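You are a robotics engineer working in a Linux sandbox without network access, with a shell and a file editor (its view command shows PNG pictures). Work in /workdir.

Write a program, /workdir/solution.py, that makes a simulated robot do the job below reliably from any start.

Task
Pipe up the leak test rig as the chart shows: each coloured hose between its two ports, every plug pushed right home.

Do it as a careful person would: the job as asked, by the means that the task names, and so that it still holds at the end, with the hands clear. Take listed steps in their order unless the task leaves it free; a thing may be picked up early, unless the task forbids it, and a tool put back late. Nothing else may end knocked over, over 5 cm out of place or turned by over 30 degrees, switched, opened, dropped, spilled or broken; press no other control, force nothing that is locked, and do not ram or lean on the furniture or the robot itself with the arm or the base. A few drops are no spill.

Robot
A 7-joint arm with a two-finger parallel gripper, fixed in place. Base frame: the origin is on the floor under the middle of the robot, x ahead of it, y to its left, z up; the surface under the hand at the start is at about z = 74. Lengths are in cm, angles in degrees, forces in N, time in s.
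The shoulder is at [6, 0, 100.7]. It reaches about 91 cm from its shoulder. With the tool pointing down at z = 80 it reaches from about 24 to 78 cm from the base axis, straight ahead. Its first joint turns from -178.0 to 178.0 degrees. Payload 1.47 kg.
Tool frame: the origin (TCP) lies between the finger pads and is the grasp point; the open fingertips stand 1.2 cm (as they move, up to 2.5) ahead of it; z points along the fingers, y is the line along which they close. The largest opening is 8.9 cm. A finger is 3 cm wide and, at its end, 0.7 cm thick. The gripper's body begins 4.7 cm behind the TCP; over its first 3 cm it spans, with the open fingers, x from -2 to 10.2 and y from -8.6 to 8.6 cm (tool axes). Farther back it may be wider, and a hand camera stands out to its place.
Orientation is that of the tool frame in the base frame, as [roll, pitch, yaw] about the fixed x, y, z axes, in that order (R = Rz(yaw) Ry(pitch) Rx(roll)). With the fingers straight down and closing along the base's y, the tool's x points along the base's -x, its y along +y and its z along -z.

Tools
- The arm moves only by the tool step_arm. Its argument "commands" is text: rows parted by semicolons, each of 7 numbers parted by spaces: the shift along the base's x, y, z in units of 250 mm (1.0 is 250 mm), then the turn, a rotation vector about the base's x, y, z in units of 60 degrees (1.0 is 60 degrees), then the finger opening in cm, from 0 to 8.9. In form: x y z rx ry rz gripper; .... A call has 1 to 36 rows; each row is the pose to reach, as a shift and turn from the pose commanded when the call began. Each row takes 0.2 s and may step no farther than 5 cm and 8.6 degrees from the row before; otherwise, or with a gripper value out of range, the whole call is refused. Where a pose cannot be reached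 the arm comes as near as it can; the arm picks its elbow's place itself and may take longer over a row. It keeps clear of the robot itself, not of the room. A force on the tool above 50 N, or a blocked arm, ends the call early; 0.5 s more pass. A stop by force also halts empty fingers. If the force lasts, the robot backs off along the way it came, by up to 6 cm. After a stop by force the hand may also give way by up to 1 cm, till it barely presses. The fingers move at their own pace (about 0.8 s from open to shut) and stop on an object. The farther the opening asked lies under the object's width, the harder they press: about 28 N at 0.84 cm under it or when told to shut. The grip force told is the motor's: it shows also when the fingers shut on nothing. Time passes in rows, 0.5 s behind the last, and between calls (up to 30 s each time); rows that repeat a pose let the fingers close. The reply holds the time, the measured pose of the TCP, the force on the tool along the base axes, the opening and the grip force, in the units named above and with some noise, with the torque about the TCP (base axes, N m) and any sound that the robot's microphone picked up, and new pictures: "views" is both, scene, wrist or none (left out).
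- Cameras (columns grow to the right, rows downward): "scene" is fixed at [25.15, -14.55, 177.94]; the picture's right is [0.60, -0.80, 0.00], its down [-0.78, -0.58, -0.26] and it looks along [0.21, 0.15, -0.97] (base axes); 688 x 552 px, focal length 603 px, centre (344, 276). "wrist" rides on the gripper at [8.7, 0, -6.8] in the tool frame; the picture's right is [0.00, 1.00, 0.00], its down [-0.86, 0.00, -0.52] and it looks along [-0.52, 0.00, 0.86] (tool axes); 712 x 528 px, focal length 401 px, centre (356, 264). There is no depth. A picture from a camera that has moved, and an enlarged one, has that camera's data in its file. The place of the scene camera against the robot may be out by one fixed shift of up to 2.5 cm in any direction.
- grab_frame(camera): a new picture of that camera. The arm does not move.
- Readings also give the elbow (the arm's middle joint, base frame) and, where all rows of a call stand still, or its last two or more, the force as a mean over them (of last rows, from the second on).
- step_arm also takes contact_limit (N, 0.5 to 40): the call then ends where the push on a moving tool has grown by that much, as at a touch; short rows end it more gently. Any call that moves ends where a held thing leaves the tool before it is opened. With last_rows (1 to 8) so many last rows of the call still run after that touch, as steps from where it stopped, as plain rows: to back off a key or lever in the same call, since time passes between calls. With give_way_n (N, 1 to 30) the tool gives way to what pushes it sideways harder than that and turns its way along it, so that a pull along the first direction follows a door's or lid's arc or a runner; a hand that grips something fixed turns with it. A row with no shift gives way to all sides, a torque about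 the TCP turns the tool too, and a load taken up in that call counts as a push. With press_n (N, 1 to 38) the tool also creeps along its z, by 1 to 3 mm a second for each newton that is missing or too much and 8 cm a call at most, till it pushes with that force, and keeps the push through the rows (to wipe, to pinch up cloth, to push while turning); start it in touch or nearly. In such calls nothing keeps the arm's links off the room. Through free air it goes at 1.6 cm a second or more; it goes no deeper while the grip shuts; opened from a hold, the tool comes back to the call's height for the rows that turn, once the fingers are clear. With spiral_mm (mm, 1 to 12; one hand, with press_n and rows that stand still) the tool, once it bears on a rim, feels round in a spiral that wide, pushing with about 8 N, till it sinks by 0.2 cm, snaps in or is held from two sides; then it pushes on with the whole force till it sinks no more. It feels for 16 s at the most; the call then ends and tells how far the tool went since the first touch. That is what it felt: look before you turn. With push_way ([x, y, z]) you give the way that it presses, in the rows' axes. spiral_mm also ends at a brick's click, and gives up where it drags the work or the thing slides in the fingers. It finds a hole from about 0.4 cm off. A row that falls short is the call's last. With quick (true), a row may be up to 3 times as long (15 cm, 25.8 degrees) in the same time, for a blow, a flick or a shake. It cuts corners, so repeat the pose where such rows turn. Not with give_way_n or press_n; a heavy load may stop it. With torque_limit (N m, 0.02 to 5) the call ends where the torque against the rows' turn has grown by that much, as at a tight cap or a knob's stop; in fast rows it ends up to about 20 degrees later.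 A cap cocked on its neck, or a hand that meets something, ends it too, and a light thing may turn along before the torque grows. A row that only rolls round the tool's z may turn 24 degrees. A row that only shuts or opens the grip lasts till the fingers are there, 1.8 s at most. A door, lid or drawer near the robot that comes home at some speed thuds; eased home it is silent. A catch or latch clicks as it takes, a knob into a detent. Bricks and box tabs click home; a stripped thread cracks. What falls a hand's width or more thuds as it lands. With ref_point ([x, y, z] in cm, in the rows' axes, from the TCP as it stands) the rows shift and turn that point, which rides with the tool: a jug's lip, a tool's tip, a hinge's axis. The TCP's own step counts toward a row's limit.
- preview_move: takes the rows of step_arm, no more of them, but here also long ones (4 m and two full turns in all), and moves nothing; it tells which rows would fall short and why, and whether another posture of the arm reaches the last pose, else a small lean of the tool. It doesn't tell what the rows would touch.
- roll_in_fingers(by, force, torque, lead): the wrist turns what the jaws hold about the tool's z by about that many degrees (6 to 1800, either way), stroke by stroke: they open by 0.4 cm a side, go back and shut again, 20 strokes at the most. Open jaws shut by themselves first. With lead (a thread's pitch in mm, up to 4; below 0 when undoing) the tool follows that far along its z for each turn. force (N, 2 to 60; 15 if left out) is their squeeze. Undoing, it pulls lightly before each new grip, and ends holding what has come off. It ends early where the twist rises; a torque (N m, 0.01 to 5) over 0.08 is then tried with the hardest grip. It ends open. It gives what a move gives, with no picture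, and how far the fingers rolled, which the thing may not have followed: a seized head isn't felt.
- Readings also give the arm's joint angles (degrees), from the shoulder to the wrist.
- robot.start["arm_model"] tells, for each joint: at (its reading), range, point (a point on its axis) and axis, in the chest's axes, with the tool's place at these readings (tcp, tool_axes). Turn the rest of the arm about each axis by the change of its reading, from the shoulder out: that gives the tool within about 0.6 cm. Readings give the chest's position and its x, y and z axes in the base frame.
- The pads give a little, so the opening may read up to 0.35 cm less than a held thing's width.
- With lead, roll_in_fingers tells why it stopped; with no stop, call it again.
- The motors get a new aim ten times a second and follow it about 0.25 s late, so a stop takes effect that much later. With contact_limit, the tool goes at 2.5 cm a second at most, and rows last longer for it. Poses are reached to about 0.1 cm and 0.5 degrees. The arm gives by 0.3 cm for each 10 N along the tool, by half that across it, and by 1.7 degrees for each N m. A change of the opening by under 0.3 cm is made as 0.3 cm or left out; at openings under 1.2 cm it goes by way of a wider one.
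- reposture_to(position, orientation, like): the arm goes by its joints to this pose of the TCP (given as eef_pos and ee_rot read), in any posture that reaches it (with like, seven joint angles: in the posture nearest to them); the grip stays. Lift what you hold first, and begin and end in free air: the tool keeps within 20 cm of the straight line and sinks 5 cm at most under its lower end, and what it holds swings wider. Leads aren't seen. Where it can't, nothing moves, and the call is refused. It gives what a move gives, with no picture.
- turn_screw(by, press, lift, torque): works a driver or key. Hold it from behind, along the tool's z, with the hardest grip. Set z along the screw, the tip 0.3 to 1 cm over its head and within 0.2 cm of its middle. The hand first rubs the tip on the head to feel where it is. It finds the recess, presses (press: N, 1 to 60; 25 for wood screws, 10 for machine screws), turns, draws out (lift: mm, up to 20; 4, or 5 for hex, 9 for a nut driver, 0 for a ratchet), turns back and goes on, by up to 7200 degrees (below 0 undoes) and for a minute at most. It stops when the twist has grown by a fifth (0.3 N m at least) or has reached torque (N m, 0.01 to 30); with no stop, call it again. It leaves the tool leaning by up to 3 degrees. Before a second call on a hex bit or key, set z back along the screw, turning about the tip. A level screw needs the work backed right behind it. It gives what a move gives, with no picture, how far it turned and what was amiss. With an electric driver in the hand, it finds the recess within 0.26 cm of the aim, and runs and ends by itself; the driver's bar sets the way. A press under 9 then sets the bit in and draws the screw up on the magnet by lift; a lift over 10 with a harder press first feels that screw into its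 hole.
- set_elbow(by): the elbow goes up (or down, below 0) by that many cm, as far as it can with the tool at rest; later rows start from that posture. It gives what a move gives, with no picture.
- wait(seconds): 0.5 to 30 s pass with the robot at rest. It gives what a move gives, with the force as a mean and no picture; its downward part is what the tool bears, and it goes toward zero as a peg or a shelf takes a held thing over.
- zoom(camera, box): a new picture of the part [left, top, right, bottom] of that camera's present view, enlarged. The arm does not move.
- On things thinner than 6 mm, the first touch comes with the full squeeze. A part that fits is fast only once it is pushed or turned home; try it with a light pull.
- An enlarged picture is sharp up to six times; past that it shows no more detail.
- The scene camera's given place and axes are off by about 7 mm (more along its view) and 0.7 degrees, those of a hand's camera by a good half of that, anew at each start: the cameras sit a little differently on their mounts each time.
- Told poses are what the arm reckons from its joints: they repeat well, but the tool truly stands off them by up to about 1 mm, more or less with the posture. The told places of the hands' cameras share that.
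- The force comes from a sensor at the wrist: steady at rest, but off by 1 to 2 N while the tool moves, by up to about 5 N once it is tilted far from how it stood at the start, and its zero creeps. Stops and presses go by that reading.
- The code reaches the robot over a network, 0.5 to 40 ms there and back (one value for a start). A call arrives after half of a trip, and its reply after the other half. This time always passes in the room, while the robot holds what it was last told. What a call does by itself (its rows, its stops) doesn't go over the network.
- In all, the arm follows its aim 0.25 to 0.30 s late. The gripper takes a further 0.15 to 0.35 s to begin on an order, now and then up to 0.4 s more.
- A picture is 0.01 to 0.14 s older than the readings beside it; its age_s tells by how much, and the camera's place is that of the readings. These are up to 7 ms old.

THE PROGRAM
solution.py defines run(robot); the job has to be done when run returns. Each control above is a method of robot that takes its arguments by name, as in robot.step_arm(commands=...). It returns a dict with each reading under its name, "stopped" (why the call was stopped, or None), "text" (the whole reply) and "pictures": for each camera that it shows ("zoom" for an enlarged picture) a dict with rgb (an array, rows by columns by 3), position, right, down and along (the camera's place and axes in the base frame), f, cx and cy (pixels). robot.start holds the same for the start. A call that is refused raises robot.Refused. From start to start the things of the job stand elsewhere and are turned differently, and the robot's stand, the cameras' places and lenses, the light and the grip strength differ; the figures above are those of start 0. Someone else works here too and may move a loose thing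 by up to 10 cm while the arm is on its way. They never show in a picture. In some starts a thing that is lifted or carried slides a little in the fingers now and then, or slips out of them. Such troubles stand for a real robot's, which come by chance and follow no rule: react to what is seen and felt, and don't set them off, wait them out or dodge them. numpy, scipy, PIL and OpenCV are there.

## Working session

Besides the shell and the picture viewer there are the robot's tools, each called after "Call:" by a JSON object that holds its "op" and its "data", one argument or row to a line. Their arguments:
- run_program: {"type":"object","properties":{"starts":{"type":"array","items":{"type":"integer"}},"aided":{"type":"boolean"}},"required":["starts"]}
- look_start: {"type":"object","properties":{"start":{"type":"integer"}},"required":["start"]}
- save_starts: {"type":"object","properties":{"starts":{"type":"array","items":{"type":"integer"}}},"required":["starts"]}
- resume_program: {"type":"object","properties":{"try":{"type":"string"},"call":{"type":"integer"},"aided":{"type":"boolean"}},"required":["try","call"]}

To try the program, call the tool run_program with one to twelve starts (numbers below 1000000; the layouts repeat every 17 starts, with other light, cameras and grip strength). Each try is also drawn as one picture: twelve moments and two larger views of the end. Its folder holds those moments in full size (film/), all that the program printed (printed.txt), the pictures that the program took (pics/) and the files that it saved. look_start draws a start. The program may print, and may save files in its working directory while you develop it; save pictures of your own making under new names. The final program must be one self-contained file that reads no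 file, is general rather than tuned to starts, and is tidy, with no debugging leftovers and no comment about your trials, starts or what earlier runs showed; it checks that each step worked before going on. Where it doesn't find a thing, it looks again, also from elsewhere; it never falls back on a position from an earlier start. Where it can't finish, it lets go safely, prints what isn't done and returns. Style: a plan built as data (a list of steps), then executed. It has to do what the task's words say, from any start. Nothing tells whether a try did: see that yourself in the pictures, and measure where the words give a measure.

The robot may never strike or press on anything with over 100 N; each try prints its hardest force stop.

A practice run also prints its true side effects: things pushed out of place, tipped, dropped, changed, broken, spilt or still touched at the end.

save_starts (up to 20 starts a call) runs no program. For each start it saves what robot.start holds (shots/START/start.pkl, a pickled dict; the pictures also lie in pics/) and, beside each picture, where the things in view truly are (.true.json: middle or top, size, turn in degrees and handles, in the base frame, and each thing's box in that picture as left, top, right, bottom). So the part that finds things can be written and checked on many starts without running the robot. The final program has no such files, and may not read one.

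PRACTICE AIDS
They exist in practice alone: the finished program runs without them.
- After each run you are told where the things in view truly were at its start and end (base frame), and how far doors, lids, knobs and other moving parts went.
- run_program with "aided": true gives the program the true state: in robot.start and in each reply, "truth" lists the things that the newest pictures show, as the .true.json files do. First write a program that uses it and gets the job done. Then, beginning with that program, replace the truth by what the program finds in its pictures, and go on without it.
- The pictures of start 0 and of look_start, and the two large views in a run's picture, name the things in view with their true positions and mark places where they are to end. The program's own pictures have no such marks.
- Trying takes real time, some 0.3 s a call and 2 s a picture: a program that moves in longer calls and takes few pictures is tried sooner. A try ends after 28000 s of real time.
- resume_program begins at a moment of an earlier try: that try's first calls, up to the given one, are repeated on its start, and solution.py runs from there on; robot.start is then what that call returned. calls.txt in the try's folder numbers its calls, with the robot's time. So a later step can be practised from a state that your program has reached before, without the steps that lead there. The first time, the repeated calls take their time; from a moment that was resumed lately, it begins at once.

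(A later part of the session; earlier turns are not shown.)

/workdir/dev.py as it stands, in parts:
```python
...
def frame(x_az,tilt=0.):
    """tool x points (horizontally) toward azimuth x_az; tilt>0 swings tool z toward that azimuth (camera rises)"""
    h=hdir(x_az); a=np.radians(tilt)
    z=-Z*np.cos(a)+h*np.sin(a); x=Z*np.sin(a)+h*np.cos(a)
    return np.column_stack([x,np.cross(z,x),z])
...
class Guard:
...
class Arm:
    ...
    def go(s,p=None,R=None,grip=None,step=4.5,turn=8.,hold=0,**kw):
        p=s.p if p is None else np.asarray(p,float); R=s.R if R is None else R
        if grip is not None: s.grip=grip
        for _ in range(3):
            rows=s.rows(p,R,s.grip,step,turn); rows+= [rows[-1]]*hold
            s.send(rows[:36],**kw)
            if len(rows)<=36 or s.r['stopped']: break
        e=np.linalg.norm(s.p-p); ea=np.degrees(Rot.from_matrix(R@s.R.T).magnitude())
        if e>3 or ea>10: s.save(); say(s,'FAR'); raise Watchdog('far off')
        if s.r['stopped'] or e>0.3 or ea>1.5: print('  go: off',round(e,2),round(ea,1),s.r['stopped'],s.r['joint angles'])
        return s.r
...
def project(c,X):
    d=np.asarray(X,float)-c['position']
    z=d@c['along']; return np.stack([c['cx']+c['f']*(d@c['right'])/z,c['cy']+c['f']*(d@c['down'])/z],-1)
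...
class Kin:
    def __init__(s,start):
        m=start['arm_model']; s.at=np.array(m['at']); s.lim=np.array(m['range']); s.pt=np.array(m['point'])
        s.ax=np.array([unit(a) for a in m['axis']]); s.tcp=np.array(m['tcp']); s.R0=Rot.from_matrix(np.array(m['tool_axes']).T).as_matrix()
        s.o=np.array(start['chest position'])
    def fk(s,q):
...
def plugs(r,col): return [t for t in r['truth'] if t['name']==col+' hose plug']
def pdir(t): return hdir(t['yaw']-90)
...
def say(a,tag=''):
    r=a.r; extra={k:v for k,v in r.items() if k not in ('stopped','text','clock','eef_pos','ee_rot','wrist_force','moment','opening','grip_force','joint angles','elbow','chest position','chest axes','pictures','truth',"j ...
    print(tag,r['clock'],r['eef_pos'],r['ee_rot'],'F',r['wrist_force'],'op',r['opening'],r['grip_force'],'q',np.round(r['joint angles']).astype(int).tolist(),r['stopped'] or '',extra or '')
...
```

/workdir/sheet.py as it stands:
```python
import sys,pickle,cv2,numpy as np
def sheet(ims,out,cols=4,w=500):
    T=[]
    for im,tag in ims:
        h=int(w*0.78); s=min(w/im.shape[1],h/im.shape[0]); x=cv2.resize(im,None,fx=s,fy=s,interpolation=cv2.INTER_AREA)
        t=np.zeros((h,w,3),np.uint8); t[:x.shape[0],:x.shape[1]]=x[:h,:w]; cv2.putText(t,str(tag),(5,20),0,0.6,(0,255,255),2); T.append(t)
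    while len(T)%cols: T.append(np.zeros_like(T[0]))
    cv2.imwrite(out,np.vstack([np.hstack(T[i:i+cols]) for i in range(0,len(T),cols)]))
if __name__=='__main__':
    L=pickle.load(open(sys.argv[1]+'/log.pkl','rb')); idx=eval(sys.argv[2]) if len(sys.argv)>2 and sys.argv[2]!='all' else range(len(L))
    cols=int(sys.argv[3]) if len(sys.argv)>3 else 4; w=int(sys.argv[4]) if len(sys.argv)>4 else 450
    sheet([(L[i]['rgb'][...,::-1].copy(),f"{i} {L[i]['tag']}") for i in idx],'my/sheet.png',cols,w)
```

Call:
{"op": "run_program", "data": {
  "starts": [6],
  "aided": true
}}

```text
start 6: the program ran to its end; ended at 44 s after 33 calls; force stops 0; side effects: none; picture: runs/007_start6/film.png
truly, at the start (base frame, cm): blue air hose middle [40.9, 14.4, 74.3]; blue hose plug middle [30.2, 15.9, 74.7], turned -87.0 degrees; blue hose plug middle [30.4, 11.7, 74.7], turned -87.0 degrees; red air hose middle [39.0, -30.6, 74.3]; red hose plug middle [28.9, -26.9, 74.7], turned -98.0 degrees; red hose plug middle [28.2, -31.1, 74.7], turned -98.0 degrees; yellow air hose middle [37.8, 22.4, 74.3]; yellow hose plug middle [27.3, 25.0, 74.7], turned -92.0 degrees; yellow hose plug middle [27.2, 20.8, 74.7], turned -92.0 degrees; green air hose middle [50.3, 27.3, 74.3]; green hose plug middle [39.9, 30.2, 74.7], turned -95.0 degrees; green hose plug middle [39.6, 26.0, 74.7], turned -95.0 degrees; white air hose middle [47.1, -39.5, 74.3]; white hose plug middle [37.3, -43.9, 74.7], turned -54.0 degrees; white hose plug middle [39.8, -47.3, 74.7], turned -54.0 degrees; hose chart middle [70.9, -5.8, 87.3], turned -80.0 degrees
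truly, at the end (base frame, cm): blue air hose middle [40.8, 13.6, 74.3]; blue hose plug middle [30.2, 15.9, 74.8], turned -90.0 degrees; blue hose plug middle [30.3, 11.7, 74.7], turned -94.0 degrees; red air hose middle [39.0, -30.6, 74.3]; red hose plug middle [28.9, -26.9, 74.7], turned -98.0 degrees; red hose plug middle [28.2, -31.1, 74.7], turned -98.0 degrees; yellow air hose middle [36.1, 7.6, 80.6]; yellow hose plug middle [30.6, -2.5, 74.9], turned -29.0 degrees; yellow hose plug middle [40.7, 1.6, 79.2], turned 0.0 degrees; green air hose middle [50.4, 26.6, 74.4]; green hose plug middle [39.9, 30.2, 74.8], turned -95.0 degrees; green hose plug middle [39.9, 22.2, 74.8], turned -80.0 degrees; white air hose middle [47.1, -39.5, 74.3]; white hose plug middle [37.3, -43.9, 74.7], turned -54.0 degrees; white hose plug middle [39.8, -47.3, 74.7], turned -54.0 degrees; hose chart middle [70.9, -5.8, 87.3], turned -80.0 degrees
repost 7.1 [29.2, 20.73, 96.62] [-179.9, -59.9, 177.7] F [0.3, 0.3, 0.3] op 8.87 0.0 q [20, 13, 3, 112, 23, 111, -157]  
 8.6 [29.11, 20.74, 80.52] [180.0, -60.2, 178.1] F [0.7, 0.0, 0.7] op 3.04 0.0 q [22, 30, 2, 116, 22, 91, -165]  
 10.1 [29.2, 20.76, 76.67] [179.9, -60.2, 178.1] F [0.1, 0.2, 0.4] op 3.04 0.1 q [22, 36, 3, 115, 21, 86, -166]  
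 11.7 [29.2, 20.76, 76.68] [179.9, -60.1, 178.1] F [0.0, 0.1, 0.6] op 1.48 28.3 q [22, 36, 3, 115, 21, 86, -166]  
 14.3 [29.2, 20.68, 104.57] [179.9, -59.8, 178.1] F [0.3, 0.3, -0.5] op 1.48 27.5 q [19, 9, 4, 104, 24, 122, -153]  
repost 19.4 [38.63, -0.21, 107.73] [-180.0, 30.1, -90.1] F [0.2, 0.4, -0.7] op 1.48 28.1 q [-22, -25, 1, 126, 28, 91, 66]  
 21.2 [38.63, -0.17, 97.7] [-180.0, 30.1, -90.0] F [-0.2, 0.1, -0.3] op 1.48 27.8 q [-22, -22, 2, 140, 30, 76, 59]  
 22.8 [40.58, -0.17, 88.59] [-180.0, 29.8, -89.8] F [-0.1, 0.4, -0.5] op 1.48 27.2 q [-20, -11, 3, 145, 34, 60, 52]  
 24.9 [40.59, -0.32, 83.27] [-179.9, 29.8, -89.9] F [-0.1, 0.4, -0.2] op 1.48 27.3 q [-19, -3, 4, 147, 38, 52, 46]  
0 26.5 [40.66, -0.21, 82.71] [179.8, 30.1, -90.1] F [0.1, 0.4, -0.2] op 1.48 27.9 q [-19, -2, 4, 147, 38, 51, 46]  
-0.4 28.1 [40.67, -0.26, 82.45] [-180.0, 30.0, -90.1] F [0.8, -1.5, 2.6] op 1.48 27.7 q [-19, -2, 4, 147, 39, 51, 46]  
-0.8 29.6 [40.66, -0.23, 81.9] [-179.8, 30.1, -89.9] F [0.4, -1.6, 3.9] op 1.48 27.9 q [-19, -1, 4, 147, 40, 50, 45]  
  go: off 0.34 0.3 None [-18.9, -0.6, 3.6, 146.9, 39.7, 49.8, 44.2]
-1.2 31.1 [40.66, -0.24, 81.83] [-179.8, 30.3, -89.9] F [-0.8, -1.9, 10.9] op 1.48 28.0 q [-19, -1, 4, 147, 40, 50, 44]  
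-1.5 32.9 [40.7, -0.27, 81.21] [-179.9, 29.9, -89.8] F [1.0, -1.7, 11.4] op 1.48 27.9 q [-19, 0, 4, 147, 40, 49, 44]  {'heard': 'snap'}
  go: off 0.31 0.6 None [-18.7, 0.2, 3.7, 147.2, 40.6, 48.4, 43.6]
-1.8 34.2 [40.67, -0.29, 81.19] [-179.6, 30.1, -90.3] F [-0.2, -2.0, 17.5] op 1.48 28.0 q [-19, 0, 4, 147, 41, 48, 44]  
  go: off 0.38 0.3 None [-18.7, 0.9, 3.7, 146.9, 40.5, 48.4, 43.2]
-2.1 35.9 [40.72, -0.26, 80.96] [-179.8, 30.2, -89.9] F [-2.6, -2.8, 25.6] op 1.48 28.2 q [-19, 1, 4, 147, 40, 48, 43]  
 37.9 [40.71, -0.27, 80.97] [-179.8, 30.2, -89.9] F [0.0, 0.3, -0.1] op 2.96 0.1 q [-19, 1, 4, 147, 40, 48, 43]  
  go: off 1.24 1.0 None [-22.8, -0.5, -0.9, 142.6, 32.5, 56.2, 43.1]
    yellow air hose [36.1, 7.6, 80.6] None None 84.6
    yellow hose plug [30.6, -2.5, 74.9] -29.0 77 
    yellow hose plug [40.7, 1.6, 79.2] 0.0 1 
93.5941390991211
```

```bash
cd /workdir; python3 sheet.py runs/007_start6 all 4 480
```

```text
(no output)
```

View /workdir/my/sheet.png

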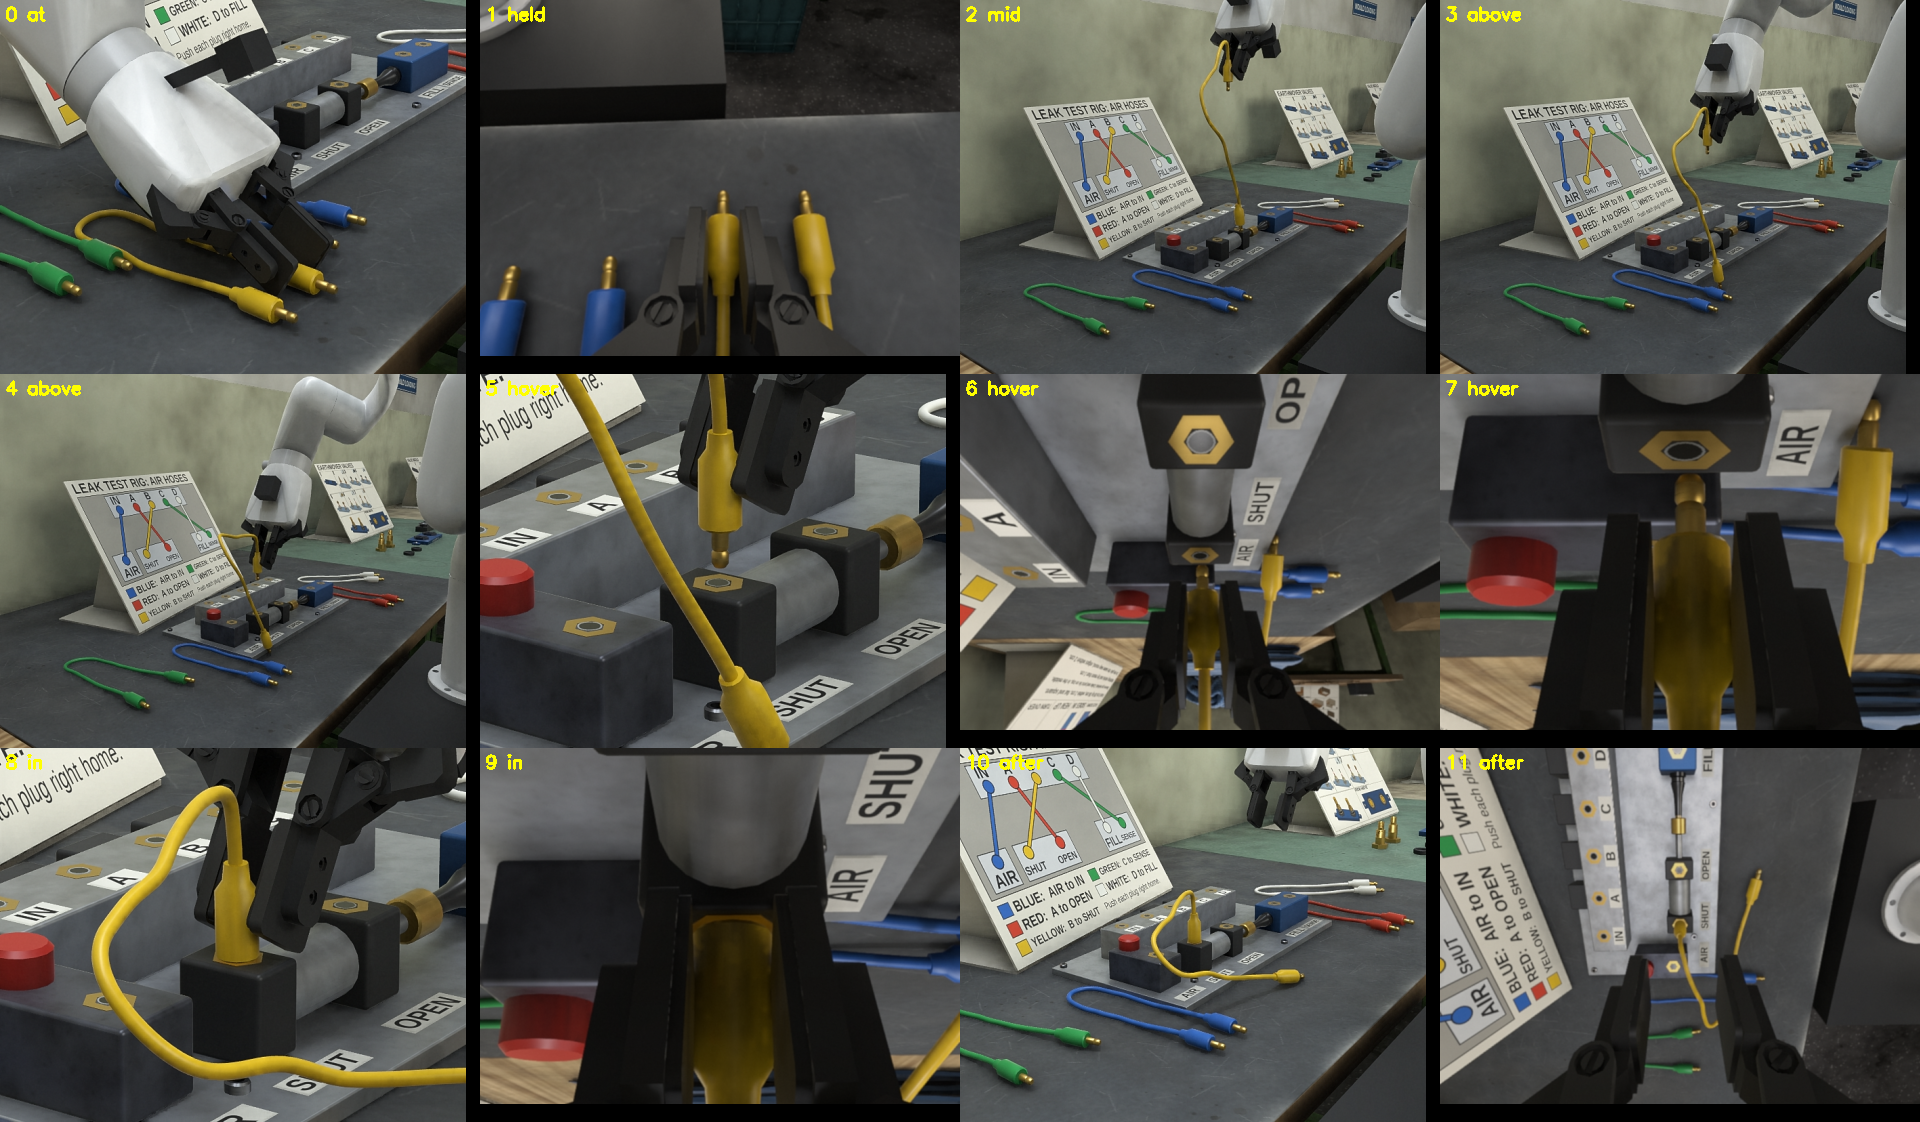

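Call:
{"op": "save_starts", "data": {
  "starts": [17,18,19,20,21,22,23,24,25,26,27,28,29,30,31,32,33]
}}

```text
shots/17: start.pkl, pics/000_scene.true.json, pics/000_wrist.true.json
shots/18: start.pkl, pics/000_scene.true.json, pics/000_wrist.true.json
shots/19: start.pkl, pics/000_scene.true.json, pics/000_wrist.true.json
shots/20: start.pkl, pics/000_scene.true.json, pics/000_wrist.true.json
shots/21: start.pkl, pics/000_scene.true.json, pics/000_wrist.true.json
shots/22: start.pkl, pics/000_scene.true.json, pics/000_wrist.true.json
shots/23: start.pkl, pics/000_scene.true.json, pics/000_wrist.true.json
shots/24: start.pkl, pics/000_scene.true.json, pics/000_wrist.true.json
shots/25: start.pkl, pics/000_scene.true.json, pics/000_wrist.true.json
shots/26: start.pkl, pics/000_scene.true.json, pics/000_wrist.true.json
shots/27: start.pkl, pics/000_scene.true.json, pics/000_wrist.true.json
shots/28: start.pkl, pics/000_scene.true.json, pics/000_wrist.true.json
shots/29: start.pkl, pics/000_scene.true.json, pics/000_wrist.true.json
shots/30: start.pkl, pics/000_scene.true.json, pics/000_wrist.true.json
shots/31: start.pkl, pics/000_scene.true.json, pics/000_wrist.true.json
shots/32: start.pkl, pics/000_scene.true.json, pics/000_wrist.true.json
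shots/33: start.pkl, pics/000_scene.true.json, pics/000_wrist.true.json
```

```bash
cd /workdir; cat > col.py <<'EOF'
import pickle,json,cv2,numpy as np,colorsys
from dev import *
from collections import defaultdict
D=defaultdict(list)
for s in range(34):
    d=pickle.load(open(f'shots/{s}/start.pkl','rb')); c=d['pictures']['wrist']; rgb=c['rgb']
    th=json.load(open(f'shots/{s}/pics/000_wrist.true.json'))['things']
    f=rgb.reshape(-1,3).astype(float); sat=(f.max(1)-f.min(1))/(f.max(1)+1); g=np.median(f[(sat<0.2)&(f.max(1)>50)&(f.max(1)<140)],0)
    print(s,c['f'],g,d['eef_pos'],end=' | ')
    for t in th:
        if 'plug' in t['name']:
            X=np.array(t['centre'])-0.4*pdir(t); u,v=project(c,X).astype(int)
            if 3<u<708 and 3<v<524:
                px=np.median(rgb[v-2:v+3,u-2:u+3].reshape(-1,3),0)
                if px.max()>60: D[t['name']].append(px)
    print()
for k,v in D.items():
    v=np.array(v); h=np.array([colorsys.rgb_to_hsv(*p) for p in v]); h[:,0]=(h[:,0]*360+30)%360-30
    print(k,len(v),np.round(np.percentile(h,[5,25,50,75,95],axis=0).T,2).tolist())
EOF
python3 col.py
```

```text
0 400.8 [89. 89. 89.] [27.23, 24.01, 101.6] | 
1 400.8 [74. 73. 72.] [35.42, -29.77, 109.46] | 
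2 400.8 [79. 82. 83.] [22.7, 37.55, 106.88] | 
3 400.8 [89. 90. 91.] [50.37, 4.77, 104.46] | 
4 400.8 [101. 103. 107.] [12.27, 39.45, 104.24] | 
5 400.8 [67. 69. 70.] [38.29, 32.13, 106.74] | 
6 400.8 [61. 62. 61.] [45.84, -10.81, 105.23] | 
7 400.8 [75. 76. 72.] [37.92, 26.52, 110.7] | 
8 400.8 [77. 79. 80.] [40.44, 34.89, 108.97] | 
9 400.8 [83. 83. 84.] [45.92, 5.98, 100.94] | 
10 400.8 [75. 71. 68.] [37.03, 36.68, 100.0] | 
11 400.8 [67. 71. 72.] [43.78, 30.46, 105.36] | 
12 400.8 [75. 77. 80.] [35.07, 13.37, 110.77] | 
13 400.8 [80. 88. 92.] [11.15, 40.91, 104.75] | 
14 400.8 [86. 85. 85.] [46.29, -2.05, 101.61] | 
15 400.8 [78. 81. 86.] [4.49, 42.48, 110.4] | 
16 400.8 [90. 87. 83.] [21.95, 38.43, 108.64] | 
17 400.8 [78. 82. 83.] [39.09, -33.15, 105.94] | 
18 400.8 [62. 60. 62.] [38.85, -6.38, 105.62] | 
19 400.8 [85. 78. 70.] [6.51, 38.45, 105.99] | 
20 400.8 [76. 78. 79.] [3.54, 35.65, 100.64] | 
21 400.8 [78. 80. 88.] [21.21, 43.93, 107.89] | 
22 400.8 [81. 86. 94.] [23.41, 37.75, 99.87] | 
23 400.8 [70. 73. 71.] [35.49, -29.71, 110.28] | 
24 400.8 [70. 72. 73.] [39.19, -1.3, 107.77] | 
25 400.8 [78. 82. 82.] [38.18, 16.31, 101.14] | 
26 400.8 [77. 75. 78.] [29.52, 40.12, 106.82] | 
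27 400.8 [94. 91. 90.] [38.84, 9.15, 105.78] | 
28 400.8 [71. 75. 80.] [47.51, 21.82, 105.88] | 
29 400.8 [84. 89. 90.] [19.45, 32.21, 103.63] | 
30 400.8 [79. 88. 95.] [19.11, 40.21, 100.52] | 
31 400.8 [79. 82. 83.] [19.32, 35.95, 105.21] | 
32 400.8 [75. 77. 79.] [36.39, 30.7, 110.64] | 
33 400.8 [84. 82. 81.] [40.64, 9.11, 107.11] | 
blue hose plug 38 [[215.99, 217.21, 217.91, 218.95, 221.01], [0.5, 0.67, 0.69, 0.72, 0.73], [133.55, 146.5, 175.0, 195.5, 221.4]]
yellow hose plug 18 [[42.82, 45.32, 48.73, 49.49, 52.12], [0.72, 0.74, 0.77, 0.8, 0.84], [192.8, 206.25, 213.5, 234.75, 252.3]]
green hose plug 30 [[123.67, 134.16, 136.08, 139.96, 144.92], [0.48, 0.59, 0.62, 0.65, 0.67], [97.0, 126.75, 153.0, 163.0, 184.1]]
red hose plug 53 [[5.39, 6.41, 7.18, 7.65, 9.42], [0.58, 0.71, 0.74, 0.77, 0.8], [91.2, 153.0, 169.0, 187.0, 217.0]]
white hose plug 42 [[33.8, 45.42, 72.0, 106.67, 209.79], [0.02, 0.03, 0.05, 0.07, 0.1], [103.1, 162.25, 191.5, 220.25, 232.8]]
```

```bash
cd /workdir; mkdir -p src; cat > src/a_base.py <<'EOF'
"""Pipes up the leak test rig: five hoses, ten push-in plugs."""
import itertools

import cv2
import numpy as np
from scipy import ndimage
from scipy.optimize import least_squares
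from scipy.spatial.transform import Rotation

UP = np.array([0.0, 0.0, 1.0])

# The rig in its own frame: u to the right, v to the back, w above the table; port B is at u = v = 0.
PORTS = {
    "IN": (-10.0, 0.0, 4.7), "A": (-5.0, 0.0, 4.7), "B": (0.0, 0.0, 4.7),
    "C": (5.0, 0.0, 4.7), "D": (10.0, 0.0, 4.7),
    "AIR": (-14.8, -8.8, 4.3), "SHUT": (-8.8, -9.8, 4.3), "OPEN": (-1.8, -9.8, 4.3),
    "FILL": (10.5, -9.8, 4.3), "SENSE": (15.0, -9.8, 4.3),
}
NOMINAL_TABLE = 74.0

# The hand in the tool frame.
LENS = np.array([8.7, 0.0, -6.8])
LENS_AXIS = np.array([-0.5155, 0.0, 0.8569])


class Trouble(Exception):
    """A step did not work out."""


def unit(v):
    v = np.asarray(v, float)
    return v / np.linalg.norm(v)


def heading(degrees):
    return np.array([np.cos(np.radians(degrees)), np.sin(np.radians(degrees)), 0.0])


def azimuth(v):
    return np.degrees(np.arctan2(v[1], v[0]))


def wrap(degrees):
    return (degrees + 180.0) % 360.0 - 180.0


def turn_between(a, b):
    return np.degrees(Rotation.from_matrix(b @ a.T).magnitude())


def hand_frame(side, tilt=0.0):
    """Tool axes with the camera towards azimuth `side`; `tilt` swings the fingers that way."""
    h, a = heading(side), np.radians(tilt)
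    z = h * np.sin(a) - UP * np.cos(a)
    x = h * np.cos(a) + UP * np.sin(a)
    return np.column_stack([x, np.cross(z, x), z])


def viewpoint(target, side, tilt, distance):
    """The tool pose whose camera looks at `target`."""
    R = hand_frame(side, tilt)
    return target - R @ (LENS + LENS_AXIS * distance), R


class Kinematics:
    def __init__(self, start):
        model = start["arm_model"]
        self.zero = np.array(model["at"], float)
        self.limits = np.array(model["range"], float)
        self.chest = np.array(start["chest position"], float)
        self.points = np.array(model["point"], float) + self.chest
        self.axes = np.array([unit(a) for a in model["axis"]])
        self.skews = [np.cross(np.eye(3), a) for a in self.axes]
        self.tcp = np.array(model["tcp"], float) + self.chest
        self.tool = Rotation.from_matrix(np.array(model["tool_axes"], float).T).as_matrix()
        self.shoulder = self.points[0]

    def forward(self, q):
        """Tool position and axes, and each joint's point and axis."""
        R, t, points, axes = np.eye(3), np.zeros(3), [], []
        for angle, p, a, K in zip(np.radians(q - self.zero), self.points, self.axes, self.skews):
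            points.append(R @ p + t)
            axes.append(R @ a)
            E = np.eye(3) + np.sin(angle) * K + (1 - np.cos(angle)) * K @ K
            t, R = t + R @ (p - E @ p), R @ E
        return R @ self.tcp + t, R @ self.tool, np.array(points), np.array(axes)

    def solve(self, p, R, seed):
        """Joint angles near `seed` with the elbow high, or None."""
        q = np.array(seed, float)
        low, high = self.limits[:, 0] + 3, self.limits[:, 1] - 3
        low[3], high[3] = 25.0, 165.0
        for i in range(45):
            x, Rq, points, axes = self.forward(q)
            error = np.r_[p - x, 20 * cv2.Rodrigues(R @ Rq.T)[0].ravel()]
            J = np.vstack([np.cross(axes, x - points).T, 20 * axes.T])
            free = ~(((q <= low) & (J.T @ error < 0)) | ((q >= high) & (J.T @ error > 0)))
            J = J * free
            inverse = J.T @ np.linalg.inv(J @ J.T + 0.5 * np.eye(6))
            pull = np.zeros(7)
            pull[2] = -0.4 * np.radians(q[2]) * (i < 20)
            step = np.degrees(inverse @ (error - J @ pull) + pull)
            largest = np.abs(step).max()
            q = np.clip(q + step * min(1.0, 25.0 / (largest + 1e-9)), low, high)
            if largest < 0.05:
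                break
        return q if np.linalg.norm(error) < 0.15 and abs(q[2]) < 50 else None

    def posture(self, p, R, near=None):
        """An upright posture for this tool pose, or None if it is out of reach."""
        wrist = p - 24.7 * R[:, 2] - self.shoulder
        if not 16 < np.linalg.norm(wrist) < 71:
            return None
        bearing = azimuth(wrist)
        roll = -wrap(azimuth(R[:, 1]) + 90 - bearing)
        rolls = [roll] if abs(roll) < 140 else [roll, -roll]
        found = [self.solve(p, R, [bearing, 10, 0, 105, 0, 70, np.clip(r, -165, 165)]) for r in rolls]
        found = [q for q in found if q is not None and abs(q[4]) < 110 and -25 < q[5] < 165]
        ideal = np.zeros(7) if near is None else np.asarray(near)
        return min(found, key=lambda q: abs(q[2]) + 0.1 * abs(q[6] - ideal[6]), default=None)


class Picture:
    """A picture with its camera; `mount` corrects the camera's told place."""

    def __init__(self, data, mount=np.zeros(6)):
        self.rgb = np.ascontiguousarray(data["rgb"])
        self.f = float(data["f"])
        self.centre = np.array([data["cx"], data["cy"]], float) - 0.5
        self.told = np.array(data["position"], float), np.column_stack([data["right"], data["down"], data["along"]])
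        self.set_mount(mount)

    def set_mount(self, mount):
        position, axes = self.told
        self.position = position + axes @ mount[:3]
        self.axes = axes @ cv2.Rodrigues(np.array(mount[3:6], float))[0]

    def project(self, points):
        local = (points - self.position) @ self.axes
        return self.centre + self.f * local[..., :2] / np.maximum(local[..., 2:], 1e-3)

    def rays(self, pixels):
        flat = (np.asarray(pixels, float) - self.centre) / self.f
        return flat @ self.axes[:, :2].T + self.axes[:, 2]

    def on_level(self, pixels, z):
        rays = self.rays(pixels)
        return self.position + rays * (z - self.position[2]) / np.minimum(rays[..., 2:], -1e-3)

    def shows(self, points, margin=0):
        uv = self.project(points)
        size = np.array(self.rgb.shape[1::-1])
        return np.all((uv >= margin) & (uv <= size - 1 - margin), axis=-1)


class Arm:
    """Moves and pictures, with the last reading kept."""

    def __init__(self, robot):
        self.robot = robot
        self.kin = Kinematics(robot.start)
        self.mount = np.zeros(6)
        self.jaws = 8.9
        self.take(robot.start)

    def take(self, reply):
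        self.reading = reply
        self.p = np.array(reply["eef_pos"], float)
        self.R = Rotation.from_euler("xyz", reply["ee_rot"], degrees=True).as_matrix()
        self.q = np.array(reply["joint angles"], float)
        self.force = np.array(reply["wrist_force"], float)
        self.opening = float(reply["opening"])
        return reply

    def send(self, poses, **options):
        """One call with a row for each (position, axes)."""
        rows = []
        for p, R in poses:
            turn = Rotation.from_matrix(R @ self.R.T).as_rotvec(degrees=True)
            rows.append(" ".join(f"{v:.5f}" for v in (*(p - self.p) / 25, *turn / 60, self.jaws)))
        return self.take(self.robot.step_arm(commands="; ".join(rows), **options))

    def move(self, *targets, step=4.5, turn=8.0, settle=0, **options):
        """Straight lines through the target poses; returns whether the last was reached."""
        poses, (p0, R0) = [], (self.p, self.R)
        for p, R in targets:
            spin = Rotation.from_matrix(R @ R0.T).as_rotvec()
            n = int(np.ceil(max(np.linalg.norm(p - p0) / step, np.degrees(np.linalg.norm(spin)) / turn, 1e-3)))
            poses += [(p0 + (p - p0) * k / n, Rotation.from_rotvec(spin * k / n).as_matrix() @ R0)
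                      for k in range(1, n + 1)]
            p0, R0 = p, R
        poses += poses[-1:] * settle
        for first in range(0, len(poses), 36):
            chunk = poses[first:first + 36]
            self.send(chunk, **options)
            if self.reading["stopped"] or np.linalg.norm(self.p - chunk[-1][0]) > 0.45:
                return False
        return turn_between(self.R, R0) < 3

    def swing(self, p, R):
        """By the joints to an upright posture at this pose."""
        q = self.kin.posture(p, R, self.q)
        if q is None:
            raise Trouble("out of reach")
        angles = Rotation.from_matrix(R).as_euler("xyz", degrees=True)
        self.take(self.robot.reposture_to(position=p.tolist(), orientation=angles.tolist(), like=q.tolist()))

    def set_jaws(self, opening):
        self.jaws = opening
        self.send([(self.p, self.R)])

    def picture(self):
        return Picture(self.robot.grab_frame(camera="wrist")["pictures"]["wrist"], self.mount)
EOF
cat > src/b_rig.py <<'EOF'


def balanced(rgb):
    """The picture as floats with its greys made neutral."""
    image = rgb.astype(np.float32)
    sample = image[::4, ::4].reshape(-1, 3)
    top = sample.max(axis=1)
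    greys = sample[(top - sample.min(axis=1) < 0.24 * top) & (top > 40) & (top < 235)]
    if len(greys) > 500:
        grey = np.median(greys / greys.mean(axis=1, keepdims=True), axis=0)
        image /= grey
    return image


def brass_rings(picture):
    """Pixel centres of brass patches with a bore in the middle."""
    r, g, b = cv2.split(cv2.GaussianBlur(balanced(picture.rgb), (0, 0), 0.6))
    brass = (r - b > np.maximum(0.24 * r, 18)) & (g - b > 0.13 * r) & (r > g) & (r - g < 0.4 * r)
    outlines, nesting = cv2.findContours(brass.astype(np.uint8), cv2.RETR_CCOMP, cv2.CHAIN_APPROX_NONE)
    centres = []
    for outline, (_, _, child, parent) in zip(outlines, [] if nesting is None else nesting[0]):
        area = cv2.contourArea(outline)
        if parent >= 0 or child < 0 or area < 30 or area < 0.88 * cv2.contourArea(cv2.convexHull(outline)):
            continue
        m = cv2.moments(outline)
        centre = np.array([m["m10"], m["m01"]]) / m["m00"]
        level = picture.on_level(outline[:, 0].astype(float), NOMINAL_TABLE + 4.5)
        if 1.1 < cv2.contourArea(level[:, :2].astype(np.float32)) < 3.6 and picture.shows(level, 2).all():
            centres.append(centre)
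    return np.array(centres).reshape(-1, 2)


class Rig:
    """The rig's frame: origin on the table under port B, `right` the azimuth of its u axis."""

    def __init__(self, origin, right):
        self.origin, self.right = np.array(origin, float), float(right)
        self.table = self.origin[2]
        self.axes = np.column_stack([heading(right), heading(right + 90), UP])

    def world(self, local):
        return self.origin + np.asarray(local, float) @ self.axes.T

    def local(self, world):
        return (world - self.origin) @ self.axes

    def port(self, name):
        return self.world(PORTS[name])


def match_rig(picture):
    """The rig whose port pattern best explains the brass rings in the picture, or None."""
    seen = picture.on_level(brass_rings(picture), NOMINAL_TABLE + 4.5)[:, :2] @ [1, 1j]
    model = np.array([u + 1j * v for u, v, _ in PORTS.values()])
    best, best_score = None, 0.0
    for a, b in itertools.combinations(seen, 2):
        for i, j in itertools.permutations(range(len(model)), 2):
            span = model[j] - model[i]
            if abs(span) < 8 or abs(abs(b - a) / abs(span) - 1) > 0.06:
                continue
            spin = (b - a) / span
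            gaps = np.abs((a + (model - model[i]) * spin)[:, None] - seen).min(axis=1)
            hits = gaps < 0.6
            score = hits.sum() - gaps[hits].mean()
            if hits.sum() >= 6 and hits[:5].any() and hits[5:].sum() >= 2 and score > best_score:
                origin = a - model[i] * spin
                best, best_score = Rig([origin.real, origin.imag, NOMINAL_TABLE], np.angle(spin, deg=True)), score
    return best


def calibrate(rig, pictures):
    """Fits the rig's place and the camera's mounting to the ports in several pictures."""
    model = np.array(list(PORTS.values()))
    sightings = []
    for picture in pictures:
        picture.set_mount(np.zeros(6))
        rings = brass_rings(picture)
        gaps = np.linalg.norm(picture.on_level(rings, rig.table + 4.5)[:, None, :2] - rig.world(model)[:, :2], axis=2)
        near = gaps.min(axis=1) < 2.0
        if near.sum() >= 3:
            sightings.append((picture, model[gaps.argmin(axis=1)[near]], rings[near]))
    if len(sightings) < 3:
        raise Trouble("too few ports seen")

    def misfit(x):
        trial, errors = Rig(x[6:9], x[9]), []
        for picture, ports, rings in sightings:
            picture.set_mount(x[:6])
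            points = trial.world(ports)
            depth = (points - picture.position) @ picture.axes[:, 2:]
            errors.append(((picture.project(points) - rings) * depth / picture.f).ravel() / 0.06)
        return np.concatenate(errors + [x[:3] / 0.4, x[3:6] / 0.008])

    fit = least_squares(misfit, np.r_[np.zeros(6), rig.origin, rig.right], loss="soft_l1", x_scale="jac")
    if np.median(np.abs(fit.fun)) > 2:
        raise Trouble("the ports do not fit the rig's pattern")
    for picture in pictures:
        picture.set_mount(fit.x[:6])
    return Rig(fit.x[6:9], fit.x[9]), fit.x[:6]
EOF
cat > load.py <<'EOF'
import glob,sys,types
def load():
    m=types.ModuleType('sol'); sys.modules['sol']=m
    exec(compile(''.join(open(f).read() for f in sorted(glob.glob('/workdir/src/*.py'))),'sol','exec'),m.__dict__); return m
EOF
cat > t1.py <<'EOF'
from load import load; S=load()
import pickle,numpy as np,time
for s in range(34):
    d=pickle.load(open(f'shots/{s}/start.pkl','rb')); p=S.Picture(d['pictures']['wrist']); t=time.time(); r=S.match_rig(p)
    print(s,len(S.brass_rings(p)),r and (np.round(r.origin,1),round(r.right,1)),round(time.time()-t,2),end=' | ')
K=S.Kinematics(d); t=time.time()
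for az in (0,90,-90,170): print(np.round(K.posture(*S.viewpoint(np.array([45,0,74.]),az,31,45))))
print(time.time()-t)
EOF
python3 t1.py
```

```text
0 6 (array([56.2, -2.5, 74. ]), -89.3) 0.08 | 1 10 (array([ 55.5, -11.9,  74. ]), -90.0) 0.05 | 2 9 (array([54.7, 44.6, 74. ]), -45.6) 0.04 | 3 2 None 0.03 | 4 9 (array([48.6, 38. , 74. ]), -43.9) 0.04 | 5 10 (array([50.8, 41.1, 74. ]), -44.6) 0.04 | 6 10 (array([50. , -7.3, 74. ]), -89.6) 0.04 | 7 9 (array([55.6,  3. , 74. ]), -90.3) 0.04 | 8 10 (array([48.4, 44.7, 74. ]), -45.0) 0.05 | 9 2 None 0.03 | 10 8 (array([44.6, 41.2, 74. ]), -44.9) 0.04 | 11 6 (array([40.5, 44.5, 74. ]), -45.6) 0.04 | 12 7 (array([55.2, 45.5, 74. ]), -45.0) 0.04 | 13 8 (array([47.7, 45. , 74. ]), -44.5) 0.04 | 14 3 None 0.04 | 15 3 None 0.03 | 16 10 (array([55.1, 44.7, 74. ]), -46.2) 0.04 | 17 6 (array([56.1, -2.4, 74. ]), -90.4) 0.03 | 18 10 (array([ 56. , -12.4,  74. ]), -89.7) 0.04 | 19 2 None 0.03 | 20 7 (array([48.5, 44.8, 74. ]), -43.9) 0.03 | 21 8 (array([48.2, 37.8, 74. ]), -44.4) 0.04 | 22 8 (array([51.7, 42. , 74. ]), -44.3) 0.04 | 23 9 (array([51.3, -7.4, 74. ]), -90.7) 0.04 | 24 10 (array([55.9,  2.6, 74. ]), -90.5) 0.04 | 25 6 (array([47.7, 44.1, 74. ]), -45.6) 0.03 | 26 10 (array([55.3, 45.3, 74. ]), -45.2) 0.04 | 27 6 (array([44.7, 40.3, 74. ]), -45.6) 0.03 | 28 5 None 0.03 | 29 9 (array([55.3, 45.3, 74. ]), -45.4) 0.03 | 30 10 (array([48.6, 44.9, 74. ]), -45.8) 0.03 | 31 8 (array([51.6, 34. , 74. ]), -44.6) 0.04 | 32 10 (array([55. , 37.7, 74. ]), -45.0) 0.04 | 33 6 (array([55.3, 44.4, 74. ]), -45.5) 0.03 | [  0. -50.  -0. 149.  -0.  50.   0.]
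[ -24.  -10.    0.  111.   28.   92. -116.]
[ 24. -10.  -0. 111. -28.  92. 116.]
[  -4.   19.    1.   72.    4.  120. -172.]
0.011067867279052734
```

```bash
cd /workdir; cat > solution.py <<'EOF'
import sys,time,pickle
sys.path.insert(0,'/workdir')
from load import load; S=load()
import numpy as np
from dev import Guard
def run(robot):
    t0=time.time(); robot=Guard(robot,80,300); arm=S.Arm(robot); log=[]
    def shot(tag):
        r=robot.grab_frame(camera='wrist'); log.append(dict(r['pictures']['wrist'],tag=tag,truth=r.get('truth'),p=arm.p,R=arm.R,q=arm.q,opening=arm.opening)); return S.Picture(r['pictures']['wrist'])
    def look(X,side,tilt,dist,tag):
        for k in range(6):
            p,R=S.viewpoint(X,side,tilt+5*k,dist)
            if arm.kin.posture(p,R) is not None: break
        else: print('unreach',tag); return None
        arm.swing(p,R); return shot(tag)
    rig=S.match_rig(S.Picture(robot.start['pictures']['wrist']))
    if rig is None:
        for az in (30,-10):
            rig=S.match_rig(look(np.array([6,0,74.])+52*S.heading(az),az,31,50,'search'))
            if rig: break
    b=rig.right+90; W=rig.world
    pics=[look(W([0,-5,4.5]),b,31,45,'c1'),look(W([-4,-5,4.5]),b+80,0,30,'c2'),look(W([-5,-6,4.5]),b+60,45,24,'c3'),look(W([5,-6,4.5]),b-60,45,24,'c4'),look(W([4,-5,4.5]),b-80,0,30,'c5')]
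    rig,arm.mount=S.calibrate(rig,[p for p in pics if p]); print('rig',np.round(rig.origin,2),round(rig.right,2),np.round(arm.mount[:3],2),np.round(np.degrees(arm.mount[3:]),2),arm.reading['clock'])
    W=rig.world
    look(W([32,-10,0]),b-30,31,42,'r1'); look(W([32,-10,0]),b-30,55,38,'r2')
    look(W([-38,-10,0]),b+30,31,42,'l1'); look(W([-38,-10,0]),b+30,55,38,'l2')
    arm.jaws=1.5; look(W([0,-3,0]),b,31,28,'f0'); arm.set_jaws(1.5); shot('f')
    pickle.dump(log,open('log.pkl','wb')); print(time.strftime('%X',time.gmtime(t0)),time.time()-t0)
EOF
```

```text
(no output)
```

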